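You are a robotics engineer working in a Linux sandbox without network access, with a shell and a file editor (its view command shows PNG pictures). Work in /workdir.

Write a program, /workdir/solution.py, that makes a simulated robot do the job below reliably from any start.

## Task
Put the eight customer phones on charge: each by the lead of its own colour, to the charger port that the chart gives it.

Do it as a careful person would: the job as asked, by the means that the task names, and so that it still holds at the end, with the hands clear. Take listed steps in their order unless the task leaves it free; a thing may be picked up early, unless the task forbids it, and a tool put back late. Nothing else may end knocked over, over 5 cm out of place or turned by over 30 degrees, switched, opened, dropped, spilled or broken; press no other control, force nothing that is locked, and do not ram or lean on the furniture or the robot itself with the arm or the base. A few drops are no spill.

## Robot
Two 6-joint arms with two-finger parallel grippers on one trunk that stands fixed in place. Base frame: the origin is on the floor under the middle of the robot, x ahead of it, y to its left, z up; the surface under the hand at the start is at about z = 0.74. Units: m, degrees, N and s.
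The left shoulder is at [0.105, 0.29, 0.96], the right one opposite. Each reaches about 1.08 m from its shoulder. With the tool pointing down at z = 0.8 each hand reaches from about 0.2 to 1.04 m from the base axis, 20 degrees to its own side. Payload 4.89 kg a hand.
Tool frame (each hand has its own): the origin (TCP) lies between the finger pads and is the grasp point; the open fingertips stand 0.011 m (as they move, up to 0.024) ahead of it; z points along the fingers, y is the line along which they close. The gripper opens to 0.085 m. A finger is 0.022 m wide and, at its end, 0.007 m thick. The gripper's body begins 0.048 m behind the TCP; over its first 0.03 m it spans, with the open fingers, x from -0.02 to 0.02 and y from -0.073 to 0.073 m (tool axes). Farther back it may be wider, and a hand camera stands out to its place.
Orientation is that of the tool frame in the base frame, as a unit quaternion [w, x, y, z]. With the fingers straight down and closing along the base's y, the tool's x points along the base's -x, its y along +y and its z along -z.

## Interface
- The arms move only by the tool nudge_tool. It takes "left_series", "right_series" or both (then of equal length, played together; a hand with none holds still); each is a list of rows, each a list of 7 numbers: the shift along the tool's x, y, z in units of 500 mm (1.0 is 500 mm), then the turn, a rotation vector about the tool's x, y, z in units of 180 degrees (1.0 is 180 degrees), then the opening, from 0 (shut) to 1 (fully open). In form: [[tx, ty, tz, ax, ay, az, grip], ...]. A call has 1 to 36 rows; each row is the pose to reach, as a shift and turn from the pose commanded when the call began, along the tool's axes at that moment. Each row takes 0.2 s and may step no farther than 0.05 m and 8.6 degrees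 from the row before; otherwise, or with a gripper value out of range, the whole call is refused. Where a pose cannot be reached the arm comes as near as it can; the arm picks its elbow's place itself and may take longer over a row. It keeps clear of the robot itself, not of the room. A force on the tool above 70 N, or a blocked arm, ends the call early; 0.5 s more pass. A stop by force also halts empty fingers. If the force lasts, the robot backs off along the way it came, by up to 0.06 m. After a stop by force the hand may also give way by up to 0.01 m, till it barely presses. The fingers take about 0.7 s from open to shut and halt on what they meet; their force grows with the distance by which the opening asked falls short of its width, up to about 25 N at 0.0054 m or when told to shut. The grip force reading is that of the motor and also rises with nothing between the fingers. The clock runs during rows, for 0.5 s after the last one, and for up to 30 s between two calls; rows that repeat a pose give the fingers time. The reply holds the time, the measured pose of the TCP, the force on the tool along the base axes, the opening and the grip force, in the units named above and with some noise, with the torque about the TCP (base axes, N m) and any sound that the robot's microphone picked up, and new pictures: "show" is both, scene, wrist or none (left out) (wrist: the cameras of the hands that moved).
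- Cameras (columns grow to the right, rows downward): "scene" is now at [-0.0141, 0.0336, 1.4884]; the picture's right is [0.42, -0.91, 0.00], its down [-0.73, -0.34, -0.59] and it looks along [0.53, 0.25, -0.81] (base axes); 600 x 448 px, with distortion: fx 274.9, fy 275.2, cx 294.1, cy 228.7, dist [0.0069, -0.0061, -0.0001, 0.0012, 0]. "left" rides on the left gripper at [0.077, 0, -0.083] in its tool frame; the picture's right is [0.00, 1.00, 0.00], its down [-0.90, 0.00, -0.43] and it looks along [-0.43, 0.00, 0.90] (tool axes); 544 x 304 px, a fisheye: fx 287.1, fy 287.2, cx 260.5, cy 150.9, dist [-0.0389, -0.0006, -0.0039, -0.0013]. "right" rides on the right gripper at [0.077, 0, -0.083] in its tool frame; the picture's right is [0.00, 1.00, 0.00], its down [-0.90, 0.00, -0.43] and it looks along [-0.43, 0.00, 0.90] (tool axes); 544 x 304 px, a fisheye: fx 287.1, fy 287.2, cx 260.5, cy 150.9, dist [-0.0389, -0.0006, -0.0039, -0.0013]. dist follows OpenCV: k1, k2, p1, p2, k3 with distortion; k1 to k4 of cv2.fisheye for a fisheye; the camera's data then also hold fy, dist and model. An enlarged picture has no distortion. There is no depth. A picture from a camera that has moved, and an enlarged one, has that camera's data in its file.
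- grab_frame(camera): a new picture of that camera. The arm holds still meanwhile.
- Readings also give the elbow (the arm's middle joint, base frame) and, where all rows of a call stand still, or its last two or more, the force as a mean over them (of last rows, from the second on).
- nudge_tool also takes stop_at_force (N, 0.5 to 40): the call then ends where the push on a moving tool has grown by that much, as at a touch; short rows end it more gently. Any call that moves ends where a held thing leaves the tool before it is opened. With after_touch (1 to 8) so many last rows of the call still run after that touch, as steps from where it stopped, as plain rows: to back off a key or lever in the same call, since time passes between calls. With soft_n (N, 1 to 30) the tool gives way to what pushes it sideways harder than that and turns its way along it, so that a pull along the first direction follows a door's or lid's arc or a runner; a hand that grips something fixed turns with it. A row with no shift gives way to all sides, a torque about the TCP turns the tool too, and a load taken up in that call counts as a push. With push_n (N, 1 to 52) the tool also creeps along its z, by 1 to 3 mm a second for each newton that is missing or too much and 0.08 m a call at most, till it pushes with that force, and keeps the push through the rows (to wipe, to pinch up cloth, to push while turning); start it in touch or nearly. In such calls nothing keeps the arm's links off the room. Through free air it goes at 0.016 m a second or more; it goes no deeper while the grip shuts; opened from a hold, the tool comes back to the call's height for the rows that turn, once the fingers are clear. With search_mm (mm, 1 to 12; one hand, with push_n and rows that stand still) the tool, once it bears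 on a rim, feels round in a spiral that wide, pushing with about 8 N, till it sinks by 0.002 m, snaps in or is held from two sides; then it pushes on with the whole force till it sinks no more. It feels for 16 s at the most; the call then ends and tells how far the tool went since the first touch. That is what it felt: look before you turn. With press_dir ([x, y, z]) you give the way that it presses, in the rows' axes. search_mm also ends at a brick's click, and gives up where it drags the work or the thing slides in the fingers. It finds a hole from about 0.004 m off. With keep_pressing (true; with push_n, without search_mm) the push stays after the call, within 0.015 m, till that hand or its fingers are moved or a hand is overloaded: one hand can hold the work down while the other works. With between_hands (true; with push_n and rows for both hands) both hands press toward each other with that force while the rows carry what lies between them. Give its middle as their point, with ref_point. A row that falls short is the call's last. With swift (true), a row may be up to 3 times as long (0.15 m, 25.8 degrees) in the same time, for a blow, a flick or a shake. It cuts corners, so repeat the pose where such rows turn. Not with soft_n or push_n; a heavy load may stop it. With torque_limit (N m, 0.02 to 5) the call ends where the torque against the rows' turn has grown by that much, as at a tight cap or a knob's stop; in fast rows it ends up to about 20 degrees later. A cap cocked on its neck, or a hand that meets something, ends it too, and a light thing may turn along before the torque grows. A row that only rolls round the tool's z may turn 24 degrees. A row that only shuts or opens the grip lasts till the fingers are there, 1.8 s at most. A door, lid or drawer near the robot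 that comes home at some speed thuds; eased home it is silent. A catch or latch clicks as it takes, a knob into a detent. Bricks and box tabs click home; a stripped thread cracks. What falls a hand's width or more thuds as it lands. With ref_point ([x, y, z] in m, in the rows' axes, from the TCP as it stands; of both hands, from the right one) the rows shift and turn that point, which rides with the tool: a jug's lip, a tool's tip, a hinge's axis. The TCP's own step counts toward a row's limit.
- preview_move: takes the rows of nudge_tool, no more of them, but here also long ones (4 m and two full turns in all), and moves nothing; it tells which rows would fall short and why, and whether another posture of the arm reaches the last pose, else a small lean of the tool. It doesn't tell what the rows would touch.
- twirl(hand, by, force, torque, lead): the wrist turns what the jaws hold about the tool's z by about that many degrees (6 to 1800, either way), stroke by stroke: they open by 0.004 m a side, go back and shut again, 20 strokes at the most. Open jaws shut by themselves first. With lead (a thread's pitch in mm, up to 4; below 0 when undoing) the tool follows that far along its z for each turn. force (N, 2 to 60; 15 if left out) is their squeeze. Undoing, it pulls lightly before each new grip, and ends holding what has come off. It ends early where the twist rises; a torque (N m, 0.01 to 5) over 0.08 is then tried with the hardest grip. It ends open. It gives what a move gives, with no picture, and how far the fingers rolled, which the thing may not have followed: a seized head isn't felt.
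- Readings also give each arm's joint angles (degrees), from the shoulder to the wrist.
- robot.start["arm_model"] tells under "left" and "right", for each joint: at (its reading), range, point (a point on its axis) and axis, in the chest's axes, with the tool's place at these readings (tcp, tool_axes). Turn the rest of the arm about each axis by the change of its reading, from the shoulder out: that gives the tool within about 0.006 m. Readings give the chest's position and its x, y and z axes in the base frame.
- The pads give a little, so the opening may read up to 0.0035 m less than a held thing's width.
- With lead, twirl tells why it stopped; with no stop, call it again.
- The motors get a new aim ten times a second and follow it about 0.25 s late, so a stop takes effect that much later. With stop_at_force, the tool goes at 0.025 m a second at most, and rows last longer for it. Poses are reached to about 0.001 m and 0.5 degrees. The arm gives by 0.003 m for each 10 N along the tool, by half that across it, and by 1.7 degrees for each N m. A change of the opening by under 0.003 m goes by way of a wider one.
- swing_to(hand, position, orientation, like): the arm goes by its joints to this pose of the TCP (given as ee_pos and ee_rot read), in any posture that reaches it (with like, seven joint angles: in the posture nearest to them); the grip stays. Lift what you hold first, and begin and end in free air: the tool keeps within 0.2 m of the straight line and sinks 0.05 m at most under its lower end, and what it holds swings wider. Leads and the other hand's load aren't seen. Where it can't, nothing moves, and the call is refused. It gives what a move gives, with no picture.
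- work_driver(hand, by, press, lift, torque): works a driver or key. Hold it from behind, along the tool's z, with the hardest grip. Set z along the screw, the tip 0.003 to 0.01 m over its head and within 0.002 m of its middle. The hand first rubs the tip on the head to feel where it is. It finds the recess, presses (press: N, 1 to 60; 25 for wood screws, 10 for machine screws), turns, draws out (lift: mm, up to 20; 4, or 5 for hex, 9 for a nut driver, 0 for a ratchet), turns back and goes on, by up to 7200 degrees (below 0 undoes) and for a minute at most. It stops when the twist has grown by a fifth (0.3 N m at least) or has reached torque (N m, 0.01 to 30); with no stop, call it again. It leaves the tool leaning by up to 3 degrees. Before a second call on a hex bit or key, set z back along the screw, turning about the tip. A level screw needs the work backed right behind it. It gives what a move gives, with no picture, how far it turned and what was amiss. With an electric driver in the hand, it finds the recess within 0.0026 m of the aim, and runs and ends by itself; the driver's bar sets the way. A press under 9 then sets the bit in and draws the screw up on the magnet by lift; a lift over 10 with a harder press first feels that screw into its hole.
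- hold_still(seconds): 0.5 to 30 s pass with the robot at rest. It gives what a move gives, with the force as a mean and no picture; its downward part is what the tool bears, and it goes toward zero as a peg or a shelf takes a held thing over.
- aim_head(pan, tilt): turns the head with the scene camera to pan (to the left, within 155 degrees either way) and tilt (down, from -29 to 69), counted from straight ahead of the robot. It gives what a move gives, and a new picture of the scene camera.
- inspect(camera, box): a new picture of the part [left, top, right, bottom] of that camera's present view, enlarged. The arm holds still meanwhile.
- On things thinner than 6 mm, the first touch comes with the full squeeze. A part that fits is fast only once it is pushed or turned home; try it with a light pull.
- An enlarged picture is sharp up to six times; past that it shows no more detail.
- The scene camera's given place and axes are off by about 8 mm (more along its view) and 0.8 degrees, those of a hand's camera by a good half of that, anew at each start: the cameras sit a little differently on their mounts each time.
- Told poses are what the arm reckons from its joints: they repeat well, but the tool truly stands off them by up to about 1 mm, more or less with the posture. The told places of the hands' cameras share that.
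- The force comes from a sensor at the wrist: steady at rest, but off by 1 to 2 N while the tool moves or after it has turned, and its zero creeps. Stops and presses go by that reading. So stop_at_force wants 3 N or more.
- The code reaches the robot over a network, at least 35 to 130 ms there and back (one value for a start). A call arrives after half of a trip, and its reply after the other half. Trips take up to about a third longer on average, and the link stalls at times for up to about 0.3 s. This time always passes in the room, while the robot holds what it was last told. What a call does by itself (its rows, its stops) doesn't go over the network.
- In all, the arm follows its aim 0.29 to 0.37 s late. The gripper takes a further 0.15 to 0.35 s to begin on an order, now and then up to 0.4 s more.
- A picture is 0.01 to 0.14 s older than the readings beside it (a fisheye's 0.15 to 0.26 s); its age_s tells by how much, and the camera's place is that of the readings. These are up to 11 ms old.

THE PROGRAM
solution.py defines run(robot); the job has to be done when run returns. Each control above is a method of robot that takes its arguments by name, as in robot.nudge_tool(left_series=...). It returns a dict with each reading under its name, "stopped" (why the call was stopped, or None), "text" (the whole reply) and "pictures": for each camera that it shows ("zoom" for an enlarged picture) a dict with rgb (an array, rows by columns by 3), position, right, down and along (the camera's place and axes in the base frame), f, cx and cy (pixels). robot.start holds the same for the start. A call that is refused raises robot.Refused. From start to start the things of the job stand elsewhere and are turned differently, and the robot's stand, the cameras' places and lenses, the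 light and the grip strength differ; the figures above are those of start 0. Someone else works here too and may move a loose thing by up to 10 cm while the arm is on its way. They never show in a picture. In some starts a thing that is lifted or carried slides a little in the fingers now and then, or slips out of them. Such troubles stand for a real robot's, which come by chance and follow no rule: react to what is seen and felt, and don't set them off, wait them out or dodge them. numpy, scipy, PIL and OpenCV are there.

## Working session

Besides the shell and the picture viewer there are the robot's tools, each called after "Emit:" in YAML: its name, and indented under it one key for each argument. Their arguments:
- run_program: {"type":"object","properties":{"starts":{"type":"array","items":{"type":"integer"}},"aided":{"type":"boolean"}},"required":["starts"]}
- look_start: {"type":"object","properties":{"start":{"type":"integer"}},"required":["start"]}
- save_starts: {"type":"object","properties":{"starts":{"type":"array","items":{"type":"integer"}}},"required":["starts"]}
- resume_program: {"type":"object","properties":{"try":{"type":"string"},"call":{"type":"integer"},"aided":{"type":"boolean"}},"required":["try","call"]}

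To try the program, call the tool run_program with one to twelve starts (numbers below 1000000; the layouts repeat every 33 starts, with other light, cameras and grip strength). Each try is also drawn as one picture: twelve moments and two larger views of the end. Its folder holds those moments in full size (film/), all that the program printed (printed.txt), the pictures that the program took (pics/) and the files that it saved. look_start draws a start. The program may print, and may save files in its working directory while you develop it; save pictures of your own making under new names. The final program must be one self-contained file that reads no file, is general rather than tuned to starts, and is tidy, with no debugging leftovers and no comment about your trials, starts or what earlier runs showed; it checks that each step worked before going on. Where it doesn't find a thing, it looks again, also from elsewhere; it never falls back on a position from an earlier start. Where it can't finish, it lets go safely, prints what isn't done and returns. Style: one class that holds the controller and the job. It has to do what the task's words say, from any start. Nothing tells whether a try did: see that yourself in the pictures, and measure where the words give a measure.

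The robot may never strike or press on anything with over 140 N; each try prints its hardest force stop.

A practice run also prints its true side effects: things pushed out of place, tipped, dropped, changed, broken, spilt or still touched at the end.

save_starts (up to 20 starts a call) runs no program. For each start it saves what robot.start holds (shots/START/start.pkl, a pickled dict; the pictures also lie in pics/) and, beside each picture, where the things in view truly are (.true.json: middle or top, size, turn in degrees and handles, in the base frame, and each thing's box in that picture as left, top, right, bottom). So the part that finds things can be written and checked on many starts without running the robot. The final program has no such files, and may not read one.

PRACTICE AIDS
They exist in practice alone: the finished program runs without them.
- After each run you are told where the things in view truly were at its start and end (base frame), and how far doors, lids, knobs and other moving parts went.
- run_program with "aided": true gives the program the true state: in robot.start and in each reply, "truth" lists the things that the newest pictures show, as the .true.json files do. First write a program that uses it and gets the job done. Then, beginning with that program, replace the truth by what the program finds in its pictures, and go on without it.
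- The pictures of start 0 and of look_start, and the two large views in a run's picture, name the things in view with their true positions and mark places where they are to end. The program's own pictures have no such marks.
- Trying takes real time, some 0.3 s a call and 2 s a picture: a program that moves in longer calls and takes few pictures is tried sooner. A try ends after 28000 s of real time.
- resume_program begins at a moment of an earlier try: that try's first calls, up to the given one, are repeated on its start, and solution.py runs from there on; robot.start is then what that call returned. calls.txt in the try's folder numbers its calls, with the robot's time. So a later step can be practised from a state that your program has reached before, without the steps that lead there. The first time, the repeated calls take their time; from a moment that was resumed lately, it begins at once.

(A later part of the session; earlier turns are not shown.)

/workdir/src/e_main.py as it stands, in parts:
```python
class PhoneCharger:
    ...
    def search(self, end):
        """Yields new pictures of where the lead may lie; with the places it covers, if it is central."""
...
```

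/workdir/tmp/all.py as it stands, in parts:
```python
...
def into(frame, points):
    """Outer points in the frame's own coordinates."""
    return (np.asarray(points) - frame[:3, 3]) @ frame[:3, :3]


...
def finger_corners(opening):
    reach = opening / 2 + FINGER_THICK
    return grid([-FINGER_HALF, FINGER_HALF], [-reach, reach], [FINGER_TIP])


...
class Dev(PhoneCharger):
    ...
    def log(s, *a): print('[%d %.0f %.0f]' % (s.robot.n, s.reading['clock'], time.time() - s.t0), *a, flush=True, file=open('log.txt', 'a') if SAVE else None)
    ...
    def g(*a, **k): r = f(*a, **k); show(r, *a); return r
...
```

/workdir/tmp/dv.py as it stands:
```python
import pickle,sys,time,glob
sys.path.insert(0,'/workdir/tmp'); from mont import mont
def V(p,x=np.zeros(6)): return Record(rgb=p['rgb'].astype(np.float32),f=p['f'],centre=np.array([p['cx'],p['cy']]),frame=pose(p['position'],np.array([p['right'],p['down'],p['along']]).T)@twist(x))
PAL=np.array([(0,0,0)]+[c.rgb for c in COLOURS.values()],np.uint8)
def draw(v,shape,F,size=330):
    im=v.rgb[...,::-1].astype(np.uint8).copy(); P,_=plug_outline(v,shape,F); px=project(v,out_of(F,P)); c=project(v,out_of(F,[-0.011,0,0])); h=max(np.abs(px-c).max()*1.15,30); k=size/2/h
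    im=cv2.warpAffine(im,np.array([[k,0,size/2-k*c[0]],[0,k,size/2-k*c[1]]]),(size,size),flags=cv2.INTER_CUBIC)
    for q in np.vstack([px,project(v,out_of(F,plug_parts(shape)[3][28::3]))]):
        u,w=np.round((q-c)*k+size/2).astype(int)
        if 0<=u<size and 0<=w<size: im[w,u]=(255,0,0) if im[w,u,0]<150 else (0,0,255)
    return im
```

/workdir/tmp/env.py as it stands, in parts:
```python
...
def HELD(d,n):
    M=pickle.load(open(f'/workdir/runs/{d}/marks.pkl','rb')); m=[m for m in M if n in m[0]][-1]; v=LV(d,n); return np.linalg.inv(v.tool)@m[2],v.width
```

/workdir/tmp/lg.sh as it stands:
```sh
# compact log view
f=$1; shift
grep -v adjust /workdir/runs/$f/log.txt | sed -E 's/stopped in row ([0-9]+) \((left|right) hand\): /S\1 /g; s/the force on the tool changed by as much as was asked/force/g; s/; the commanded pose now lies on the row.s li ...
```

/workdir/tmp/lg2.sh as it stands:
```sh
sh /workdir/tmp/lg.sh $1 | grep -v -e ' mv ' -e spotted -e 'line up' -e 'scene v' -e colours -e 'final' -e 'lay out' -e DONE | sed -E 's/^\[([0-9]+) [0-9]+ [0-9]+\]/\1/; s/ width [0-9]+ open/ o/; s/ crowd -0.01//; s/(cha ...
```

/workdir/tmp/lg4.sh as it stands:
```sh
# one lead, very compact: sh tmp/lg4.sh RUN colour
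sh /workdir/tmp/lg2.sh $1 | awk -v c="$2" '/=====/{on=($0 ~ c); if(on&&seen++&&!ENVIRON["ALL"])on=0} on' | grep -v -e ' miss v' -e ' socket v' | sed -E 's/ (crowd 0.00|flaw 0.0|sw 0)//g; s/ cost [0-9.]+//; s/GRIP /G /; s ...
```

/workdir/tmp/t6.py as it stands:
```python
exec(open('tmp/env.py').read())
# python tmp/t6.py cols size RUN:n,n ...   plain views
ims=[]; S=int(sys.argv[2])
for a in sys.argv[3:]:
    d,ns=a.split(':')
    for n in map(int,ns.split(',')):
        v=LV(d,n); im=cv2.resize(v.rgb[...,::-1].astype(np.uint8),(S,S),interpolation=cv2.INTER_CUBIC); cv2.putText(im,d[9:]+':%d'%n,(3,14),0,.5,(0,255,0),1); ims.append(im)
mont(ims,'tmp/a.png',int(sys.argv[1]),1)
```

View /workdir/tmp/a.png

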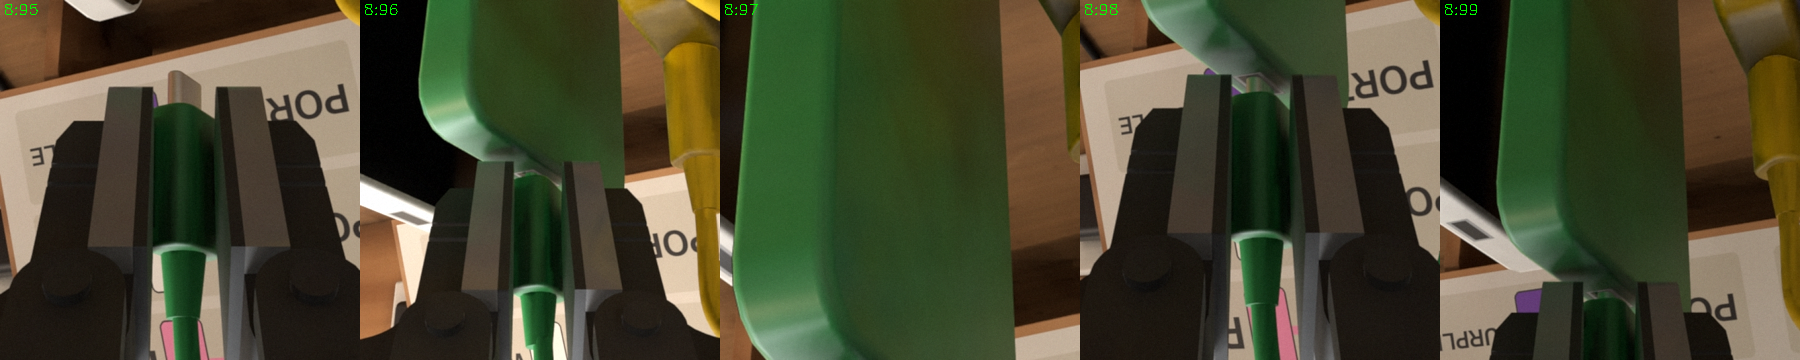

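```bash
cd /workdir && cat > tmp/t13.py <<'EOF'
exec(open('tmp/env.py').read())
out={}
for p in sorted(glob.glob('runs/01*_start*/marks.pkl')):
    d=p.split('/')[1]; L=open(f'runs/{d}/log.txt').read().split('\n'); g=None
    for l in L:
        if '=====' in l: col=l.split()[-1]
        if m:=re.search(r'GRIP (\w+) \w+ direct (\d) slope (\d+).* skew (\S+)',l): g=m.groups()
        if (m:=re.search(r'hold v(\d+) .* (\S+) n\d+',l)) and g: n=int(m.group(1)); q=float(m.group(2))
        if (m:=re.search(r'PUSH (\w+) calls (\d+) \((\S+)',l)) and q>0.75:
            h,w=HELD(d,n); pr=into(h,finger_corners(w))[:,0].max()*1000
            out.setdefault((g[0],m.group(1)),[]).append(round(pr,1))
for k,v in out.items(): print(k,len(v),np.percentile(v,[0,25,50,75]),np.array(sorted(v)[-10:]))
EOF
python tmp/t13.py; ALL=1 sh tmp/lg4.sh 012_start23 orange | head -40; sh tmp/lg4.sh 012_start3 blue | head -30
```

```text
('charger', 'True') 92 [-4.9   -3.225 -2.9   -2.1  ] [-1.8 -1.5 -1.5 -1.5 -1.3 -1.2 -1.  -1.  -0.4  0. ]
('phone', 'True') 80 [-3.9   -2.225 -1.8   -1.375] [-0.8 -0.8 -0.8 -0.6 -0.3 -0.3 -0.3 -0.3 -0.2  0.2]
('phone', 'False') 42 [-3.2   -2.55  -1.7   -0.725] [-0.7 -0.6 -0.6 -0.5 -0.5 -0.4 -0.4 -0.2  0.6  3.9]
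('charger', 'False') 6 [-3.3   -3.175 -3.    -2.825] [-3.3 -3.2 -3.1 -2.9 -2.8 -1.6]
332 ===== orange
336 m80 (4.8 -169 4.1 | 89 0 -1) .94 ; G d1 s42 x1 flaw .3 k-1
343 hv81 .90 ; T3(1.2) ; sv [-.19 -.05] 82
355 m84 (-110 -133 3.8 | -173 14 -40) .96 ; G d1 s58 x1 crowd .01 k-40
361 hv85 .87 ; T2(-1.4)
367 CHECK pops 1
376 seen .96 1.00 1.00 1.00 1.00 .76 1.00 1.00 1.00 1.00 .00 1.00 1.00 1.00 1.00 1.00 v91 ; sv [ . -.02] 92 ; sv [-.08 -.24] 93 ; sv [.25 .] 94
386 m96 (178 -35 8.2 | 106 2 90) .00 ; G None ; sv [ .19 -.23] 97 ; sv [.19 .21] 98
390 UNPLUG ; sv [-.19 .03] 99
406 m101 (-213 -177 5.6 | -93 -1 -51) .92 ; G d0 s85 x1 k-51 ; sv [-.25 .01] 102 ; sv [-.14 -.11] 103
422 m105 (-202 -182 5.2 | -80 -1 67) .96 ; G d0 s85 x1 flaw .2 k67 ; sv [-.2 .02] 106 ; sv [-.15 -.13] 107
438 m109 (-147 -165 4.8 | -82 -0 18) .96 ; G d0 s85 x1 flaw .4 k18 ; sv [-.17 .05] 110 ; GRIP None ; sv [-.03 -.06] 111 ; GRIP cable left d0 s42 x-1 o 15 crowd .01 flaw 1.5 skew 0 sw -15 cost 11
455 TROUBLE the fingers did not close on it ; sv [-.06 -.07] 112 ; G None ; GRIP None ; GRIP None ; sv [-.19 .] 113 ; sv [-.03 -.06] 114 ; GRIP None ; sv [-.08 -.24] 115 ; sv [-.03 -.07] 116 ; GRIP None ; su
479 FAILED orange
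158 ===== blue
162 m39 (97 267 16 | -119 -21 -67) .00 ; G None
166 m41 (-7.4 164 4.0 | 24 -1 -180) .55
166 m41 (-11 163 5.7 | 23 4 -137) .30
168 m42 (-7.9 164 4.3 | 24 -1 179) .61
168 m42 (-9.6 165 4.4 | 27 8 -178) .35 ; G d0 s102 x-1 crowd .04 flaw 6.0 k179 sw 60 ; sv [-.24 -.03] 43
183 m45 (-178 185 3.7 | 73 0 -2) .71
183 m45 (-178 188 5.9 | 74 4 115) .41 ; G d0 s85 x-1 flaw .2 k-2 ; sv [-.24 -.03] 46
197 m48 (-164 189 5.6 | 64 -3 -0) .92 ; G None
201 m50 (-191 178 3.7 | 84 0 2) .87 ; G None ; sv [-.21 .11] 51 ; GRIP cable left d0 s85 x1 k0 ; sv [-.22 .19] 52
220 m54 (-218 178 4.0 | 98 0 -1) .96 ; G d1 s42 x1 flaw .5 k-1
226 hv55 .94 ; T3(.3) ; sv [-.19 .07] 56
238 m58 (-166 66 5.0 | 155 14 -12) .93 ; G d1 s42 x1 k-11
244 hv59 .88 ; T8(-2.6)
```

```bash
cd /workdir && python tmp/t6.py 6 310 012_start23:92,99,102,103,107,111 012_start3:38,41,42,43,46,48
```

```text
(no output)
```

View /workdir/tmp/a.png

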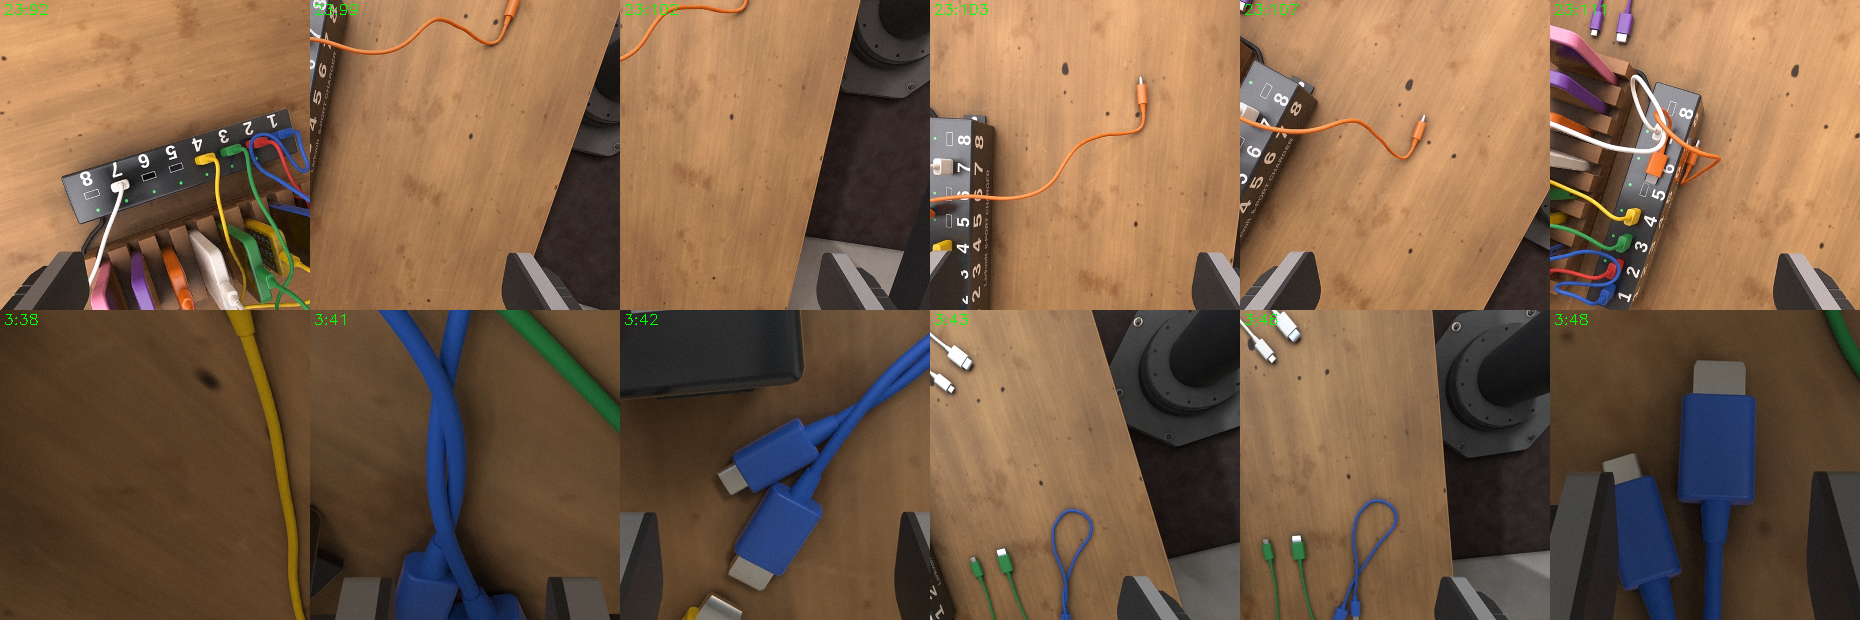

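```bash
cd /workdir && python - <<'EOF'
import pickle
s=pickle.load(open('shots/0/start.pkl','rb'))
for h in('left','right'):
    m=s['arm_model'][h]; print(h,[ (j.get('range')) for j in (m['joints'] if 'joints' in m else m) if isinstance(j,dict)])
EOF
grep -h -B3 -A12 Traceback runs/012_*/log.txt | cut -c1-200 | tail -70; for r in 2 25; do sh tmp/lg2.sh 012_start$r | grep -B2 'shifted' | head -8; done
```

```text
left []
right []
[455 822 1489] miss v113
[456 827 1494]   mv l 20 (-17.5 -75.2 99.3 | 180 41 -0) err [-0.2 -0.2 -0.8] F [ 0.  -0.2 -0.1] w 0.0 
[457 828 1496]   mv l 4 (-42.1 -74.8 118.6 | 180 41 -0) err [ 0.2  0.3 -1. ] F [ 0.1 -0.3  0. ] w 0.0 
[458 828 1497] Traceback (most recent call last):
  File "solution.py", line 1719, in run
    try: main(job)
         ~~~~^^^^^
  File "solution.py", line 1728, in main
    try: job.run()
         ~~~~~~~^^
  File "solution.py", line 1631, in run
    self.connect((end, end.other))
    ~~~~~~~~~~~~^^^^^^^^^^^^^^^^^^
  File "solution.py", line 1687, in connect
    s.log('=====', pair[0].colour); super().connect(pair); s.log('DONE' if pair[1].seated else 'FAILED', pair[0].colour); after_lead(s, pair)
                                    ~~~~~~~~~~~~~~~^^^^^^
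--
[762 1222 2386]   mv r 2 (22.2 -59.3 418.2 | 12 9 -4) err [ -4.8  -3.2 -46.5] F [ 0.6 -0.8 -0.3] w 85.2 right hand out of reach, approached as far as the arm can: row 1 (row 1: joint 3 at its end (1 i
[763 1222 2386] TROUBLE Refused: row 2 steps farther than a row can; nothing moved
[764 1223 2387]   mv r 2 (21.1 -59.6 420.4 | 12 9 -4) err [ -5.7  -3.5 -47.3] F [ 0.9 -0.7  0.3] w 85.2 right hand out of reach, approached as far as the arm can: row 1 (row 1: joint 3 at its end (1 i
[764 1223 2387] Traceback (most recent call last):
  File "solution.py", line 1719, in run
    try: main(job)
         ~~~~^^^^^
  File "solution.py", line 1728, in main
    try: job.run()
         ~~~~~~~^^
  File "solution.py", line 1631, in run
    self.connect((end, end.other))
    ~~~~~~~~~~~~^^^^^^^^^^^^^^^^^^
  File "solution.py", line 1687, in connect
    s.log('=====', pair[0].colour); super().connect(pair); s.log('DONE' if pair[1].seated else 'FAILED', pair[0].colour); after_lead(s, pair)
                                    ~~~~~~~~~~~~~~~^^^^^^
71 m22 (-192 4.5 4.5 | -150 0 42) 0.84
73 m23 (-192 4.6 4.5 | -149 0 42) 0.87 ; GRIP d1 s42 x1 o 25 crowd 0.00 flaw 1.0 skew 42 sw 0 cost 1.6
76 TROUBLE it has shifted in the fingers ; survey [-0.17 0.02 0. ] 24
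84 m26 (-192 5.0 4.5 | -150 0 43) 0.92 ; GRIP d1 s42 x1 o 25 crowd 0.00 flaw 1.0 skew 43 sw 0 cost 1.7
87 TROUBLE it has shifted in the fingers ; survey [-0.17 0.02 0. ] 27
95 m29 (-192 5.8 4.6 | -150 0 42) 0.91 ; GRIP d1 s42 x1 o 25 crowd 0.00 flaw 0.8 skew 42 sw 0 cost 1.5
98 TROUBLE it has shifted in the fingers ; survey [-0.17 0.02 0. ] 30
106 m32 (-192 6.1 4.6 | -150 1 43) 0.93 ; GRIP d1 s42 x1 o 25 crowd 0.00 flaw 0.7 skew 43 sw 0 cost 1.5
57 m19 (-149 93 4.7 | -168 0 42) 0.92
59 m20 (-149 93 4.6 | -168 0 41) 0.93 ; GRIP d1 s58 x1 o 26 crowd 0.00 flaw 0.9 skew 41 sw 0 cost 2.2
62 TROUBLE it has shifted in the fingers ; survey [-0.13 0.1 0. ] 21
70 m23 (-149 94 5.5 | -168 -1 42) 0.89
72 m24 (-149 94 5.3 | -169 0 42) 0.90 ; GRIP d1 s58 x1 o 25 crowd 0.00 flaw 0.3 skew 42 sw 0 cost 1.6
75 TROUBLE it has shifted in the fingers ; survey [-0.13 0.1 0. ] 25
83 m27 (-149 95 4.2 | -169 0 41) 0.92
85 m28 (-149 96 4.5 | -169 0 41) 0.93 ; GRIP d1 s58 x1 o 26 crowd 0.00 flaw 1.0 skew 41 sw 0 cost 2.3
```

```bash
cd /workdir && python - <<'EOF'
import pickle
s=pickle.load(open('shots/0/start.pkl','rb'))
print(str(s['arm_model']['left'])[:900])
EOF
grep -h 'out of reach' runs/01*/log.txt | sed -E 's/.*out of reach, approached as far as the arm can://' | cut -c1-150 | sort | uniq -c | sort -rn | head; sh tmp/lg2.sh 012_start25 | tail -22 | cut -c1-200
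```

```text
{'at': [-19.13, -25.25, 0.0, 115.46, 90.23, 89.99, -19.05], 'range': [[-170.0, 170.0], [-95.0, 112.0], [0.0, 0.0], [2.0, 164.0], [-66.0, 273.0], [-170.0, 170.0], [-175.0, 175.0]], 'point': [[0.06, 0.42, 0.0], [0.1052, 0.2896, 0.0], [0.1052, 0.2896, 0.0], [-0.109, 0.354, 0.3844], [0.2614, 0.4824, 0.3829], [0.303, 0.3624, 0.3829], [0.3975, 0.3952, 0.283]], 'axis': [[0.0, 0.0, -1.0], [-0.3277, 0.9448, 0.0], [0.0, 0.0, 0.0], [-0.3277, 0.9448, 0.0], [0.3277, -0.9448, 0.0], [0.9448, 0.3277, 0.0002], [-0.0003, 0.0002, 1.0]], 'slides': [False, False, False, False, False, False, False], 'tcp': [0.3975, 0.3952, 0.1409], 'tool_axes': [[-1.0, -0.0013, -0.0003], [-0.0013, 1.0, -0.0002], [0.0003, -0.0002, -1.0]]}
      3  row 1 (row 1: joint 3 at its end (1 is at the shoulder); short by 0.023 m and 0.0 degrees)
      1  row 6 (row 6: joint 3 at its end (1 is at the shoulder); short by 0.003 m and 5.0 degrees)
      1  row 3 (row 3: the arm would meet the robot's body; short by 0.008 m and 0.0 degrees)
      1  row 3 (row 3: joint 6 at its end (1 is at the shoulder); short by 0.003 m and 2.0 degrees)
      1  row 3 (row 3: joint 6 at its end (1 is at the shoulder); short by 0.0 m and 0.0 degrees) the left tool went since the first touch: [0.0022, 0.0018, -
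      1  row 2 (row 2: joint 3 at its end (1 is at the shoulder); short by 0.014 m and 0.0 degrees)
      1  row 2 (row 2: joint 3 at its end (1 is at the shoulder); short by 0.012 m and 0.0 degrees)
      1  row 2 (row 2: joint 3 at its end (1 is at the shoulder); short by 0.004 m and 1.0 degrees)
      1  row 1, 3 (row 1: joint 6 at its end (1 is at the shoulder); short by 0.004 m and 0.0 degrees) the left tool went since the first touch: [-0.0027, 0.0
      1  row 1, 3 (row 1: joint 3 at its end (1 is at the shoulder); short by 0.017 m and 4.0 degrees) the left tool went since the first touch: [-0.0005, 0.0
 ~~~~~~~~^^^^^^
 File "solution.py", line 999, in use
 self.park()
 ~~~~~~~~~^^
 File "solution.py", line 994, in park
 self.travel(rest)
 ~~~~~~~~~~~^^^^^^
 File "solution.py", line 982, in travel
 distance, angle = apart(rows[-1], frame)
 ~~~~~^^^^^^^^^^^^^^^^^
 File "solution.py", line 148, in apart
 turn = Rotation.from_matrix(a[:3, :3].T @ b[:3, :3]).magnitude()
 ~~~~~~~~~~~~~~~~~~~~^^^^^^^^^^^^^^^^^^^^^^^^^
 File "scipy/spatial/transform/_rotation.pyx", line 1159, in scipy.spatial.transform._rotation.Rotation.from_matrix
 u, s, vh = gufunc(a, signature=signature)
 ~~~~~~^^^^^^^^^^^^^^^^^^^^^^^^
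 raise LinAlgError("SVD did not converge")
numpy.linalg.LinAlgError: SVD did not converge

764 END seated 13 pics 221 real 2387 T:it_has_shifted_in T:it_has_shifted_in T:it_has_shifted_in T:it_has_shifted_in T:it_has_shifted_in T:it_has_shifted_in T:it_has_shifted_in T:it_has_shifted_in MIS
```

```bash
cd /workdir && grep -h 'pop' runs/01*/log.txt | grep heard | wc -l; for r in $(ls runs | grep '^01'); do sh tmp/lg.sh $r | grep -B3 -A1 'heard.* pop' | sed -E 's/^\[([0-9]+) [0-9]+ [0-9]+\]/\1/; s/stops so far[^N]*N//; s/ err \[[^]]*\]//' | cut -c1-130 | sed "s/^/${r#0*_start} /"; done | grep -v spotted | head -90
```

```text
15
0 315 mv l 3 (105.7 -70.9 149.9 | -91 52 8) F [3.4 4.4 4.5] w 10.1 went: [-0.0013, -0.001, 0.0001]
0 316 mv l 9 (105.4 -71.1 149.8 | -92 53 8) F [0.4 3.3 2.8] w 10.1 heard: snap S8 force
0 316 PUSH False calls 6 (-3.2 -0.8 1.3 | 0.7 0.9 0.3)
0 317 mv l 7 (103.4 -99.7 187.8 | -97 49 -0) F [-0.5 0.9 0.7] w 10.1 heard: pop
0 318 hold v90 (2.5 -0.2 -0.2 | 1.6 -0.2 -0.3) 0.71 0.86 n25
12 523 mv l 3 (57.7 -121.3 179.3 | 1 -57 -0) F [ 0.7 0.1 -0.6] w 16.5 
12 523 DONE pink
12 524 scene v134
12 525 mv l 19 (-246.9 23.4 640.0 | 0 0 0) F [ 1.1 1.5 -1. ] w 16.5 heard: pop, thud
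12 526 final scene v135
7 196 mv l 14 (-47.0 105.2 115.6 | -2 -45 1) F [-0.6 -0.2 -0.2] w 22.7 
7 197 mv l 5 (-18.5 105.7 86.8 | -2 -45 1) F [-0.3 -0.2 -0.2] w 22.7 
7 198 mv l 1 (-18.5 105.8 86.8 | -2 -45 1) F [-0.4 0.1 -0.7] w 17.3 
7 199 mv l 8 (-18.3 104.9 110.3 | -2 -45 2) F [ 0.4 -1.3 -0.5] w 17.3 heard: pop
7 200 mv l 3 (-98.7 104.4 137.5 | -2 -45 2) F [ 0.5 -0.4 -0.8] w 17.3 
2 421 mv l 8 (-54.6 -75.3 110.0 | 180 54 -1) F [3.2 2.6 1.8] w 22.8 
2 422 mv l 6 (-21.8 -75.3 85.0 | 180 54 -0) F [3. 2.5 2. ] w 23.2 
2 423 mv l 1 (-21.8 -75.4 85.1 | 180 54 -0) F [2.6 2.1 2.3] w 16.8 
2 424 mv l 7 (-21.4 -75.0 104.2 | 180 54 -0) F [3.4 2.6 0.8] w 16.8 heard: pop
2 425 mv l 3 (-102.2 -75.9 135.7 | 180 53 -1) F [3.5 2.2 1.3] w 16.8 
21 363 mv l 3 (-123.9 -89.4 68.2 | -2 40 0) F [-1.5 -0.5 3.5] w 9.3 
21 364 mv l 22 (108.7 -84.3 215.0 | 88 -50 0) F [ 0.2 -1. -1.8] w 9.3 
21 365 hold v83 (1.2 1.5 -0.3 | -0.4 0.0 -1.0) 0.57 0.86 n21
21 366 mv l 18 (78.9 -66.3 216.0 | 28 -51 -1) F [ 0.2 -0.9 -1.8] w 9.3 heard: pop
21 367 mv l 6 (89.7 -60.6 159.9 | 28 -51 -1) F [ 0.3 -0.6 -1.4] w 9.3 
21 --
21 395 mv l 21 (61.4 -74.0 174.6 | 28 -50 -1) F [ 0.6 -1.1 -0.7] w 15.1 
21 396 mv l 6 (89.7 -59.5 148.9 | 28 -51 -1) F [-0.2 -0.1 -0.2] w 15.1 
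21 397 mv l 1 (89.6 -59.5 148.8 | 28 -51 -1) F [-0.3 -0.3 -0.3] w 9.3 
21 398 mv l 7 (89.7 -55.2 168.4 | 28 -51 -1) F [ 0.2 -0.1 -0.7] w 9.3 heard: pop
21 399 mv l 2 (89.9 -60.5 208.8 | 28 -51 -1) F [-0.2 -0.5 -1. ] w 9.3 
23 359 mv l 3 (-83.2 -130.0 76.8 | 6 18 -0) F [-2.3 0.2 -1.9] w 9.2 
23 360 mv l 20 (105.1 -81.1 212.8 | 80 -58 -0) F [ 2.2 1.7 -3. ] w 9.2 
23 361 hold v85 (-1.3 -0.2 -2.1 | 0.6 -0.3 -0.7) 0.53 0.87 n21
23 362 mv l 17 (78.2 -55.1 212.3 | 7 -59 -1) F [0.9 0.1 0.1] w 9.2 heard: pop
23 363 mv l 6 (89.9 -54.2 156.3 | 7 -59 -1) F [ 0.9 -0.6 0.9] w 9.2 
23 --
23 391 mv l 20 (56.2 -57.8 166.6 | 7 -59 -0) F [ 0.2 0.9 -0.8] w 15.5 
23 392 mv l 6 (91.9 -54.4 145.1 | 7 -59 -1) F [-0.5 0.3 -0.8] w 15.5 
23 393 mv l 1 (92.0 -54.4 145.0 | 7 -59 -1) F [-0.3 0.5 -1.1] w 9.2 
23 394 mv l 7 (90.7 -48.5 165.1 | 7 -59 -1) F [ 0.4 1.4 -1.2] w 9.2 heard: pop
23 395 mv l 2 (90.5 -53.5 206.1 | 7 -60 -1) F [ 0.3 1.3 -0.4] w 9.2 
25 395 mv l 16 (-47.3 -16.0 114.2 | 0 -45 -0) F [0.4 0. 0.1] w 23.2 
25 396 mv l 5 (-19.5 -15.7 87.0 | 1 -45 -1) F [-0.4 0.3 -0.3] w 23.2 
25 397 mv l 1 (-19.5 -15.8 87.0 | 1 -45 -1) F [-0.3 -0.9 -0.2] w 16.8 
25 398 mv l 7 (-19.9 -15.0 107.0 | 1 -45 -1) F [-0.5 0.1 -0.8] w 16.8 heard: pop
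25 399 mv l 3 (-99.4 -15.9 136.8 | 1 -45 -1) F [ 0.8 -0.4 -1. ] w 16.8 
25 --
25 645 line up pink phone (-43.9 13.8 5.0 | 74 0 0)
25 646 mv l 9 (-5.9 43.2 115.1 | 83 3 -7) F [-1.8 -2.2 -2. ] w 57.2 
25 648 mv l 11 (-63.8 -4.4 75.1 | 24 -18 -0) F [ 0.7 -0.4 0.8] w 47.2 heard: pop, pop
25 649 measured [171, 172] (-47.0 13.8 -1.1 | 83 5 -20) 0.53
25 --
25 658 mv l 16 (-47.9 -46.2 115.9 | 0 -44 0) F [-0.3 -1.2 -0.4] w 23.2 
25 659 mv l 6 (-20.0 -45.6 86.8 | 0 -44 0) F [-0.8 -1.6 -0.4] w 23.2 
25 660 mv l 1 (-20.1 -45.4 87.0 | -0 -44 0) F [-1.2 -1.2 0. ] w 17.2 
25 661 mv l 7 (-19.6 -45.6 106.8 | -0 -44 0) F [-1.3 -1.4 -0.9] w 17.2 heard: pop
25 662 mv l 3 (-100.3 -45.5 136.7 | -0 -44 1) F [-0.1 -1.5 -0.2] w 16.8 
29 482 mv l 16 (67.9 121.4 195.6 | -3 -44 -0) F [ 2.9 1.5 -5. ] w 14.3 
29 483 mv l 6 (95.2 120.2 165.5 | -3 -44 -0) F [ 2.5 1. -5.3] w 14.3 
29 484 mv l 1 (95.3 120.1 165.9 | -3 -44 -0) F [ 3.2 0.5 -4. ] w 8.4 
29 485 mv l 7 (95.1 114.7 185.2 | -3 -44 -0) F [ 2.5 0.7 -6.8] w 8.4 heard: pop
29 486 mv l 2 (95.6 120.3 225.8 | -3 -44 -0) F [ 2.8 1. -7.1] w 8.4 
3 518 mv l 3 (-181.8 -28.1 72.3 | 2 32 0) F [-1.9 -3.3 -1.3] w 9.2 
3 519 mv l 21 (107.6 -84.5 212.3 | 87 -58 0) F [1.9 1.1 2.1] w 9.2 
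3 520 hold v117 (-1.0 -0.3 0.3 | -0.2 -0.2 -0.1) 0.83 0.83 n21
3 521 mv l 17 (75.8 -57.9 212.9 | 11 -58 0) F [0.7 0.2 0.5] w 9.2 heard: pop
3 522 mv l 6 (88.0 -55.9 157.3 | 11 -58 0) F [0.9 0.4 0.4] w 9.2 
3 --
3 559 mv l 28 (56.5 -61.7 166.1 | 12 -60 -1) F [ 0.9 0. -0.2] w 15.2 
3 560 mv l 6 (91.3 -55.0 145.2 | 13 -60 -2) F [-0.1 -0.6 0.8] w 15.2 
3 561 mv l 1 (91.3 -55.0 145.4 | 13 -59 -2) F [ 0.4 -0.1 1. ] w 9.2 
3 562 mv l 7 (91.4 -49.9 164.5 | 13 -59 -2) F [ 0.1 0. -1. ] w 9.2 heard: pop
3 563 mv l 2 (90.3 -55.2 205.2 | 12 -60 -1) F [ 0.5 0.1 -0.8] w 9.2 
8 286 mv l 3 (-218.5 48.0 71.1 | -42 -32 0) F [-0.1 -1.3 1.2] w 8.9 
8 287 mv l 29 (0.2 62.6 116.3 | -90 58 -0) F [-0.5 -2.4 2.5] w 8.9 
8 288 hold v59 (0.2 0.1 -0.1 | -0.2 0.3 0.2) 0.87 0.87 n1
8 289 mv l 5 (1.1 88.8 100.7 | -90 59 -0) F [2.4 1.1 8.4] w 8.9 heard: pop
8 290 mv l 16 (-1.9 85.0 95.5 | -91 58 -1) F [0. 0.9 1.8] w 8.9 S9 force
```

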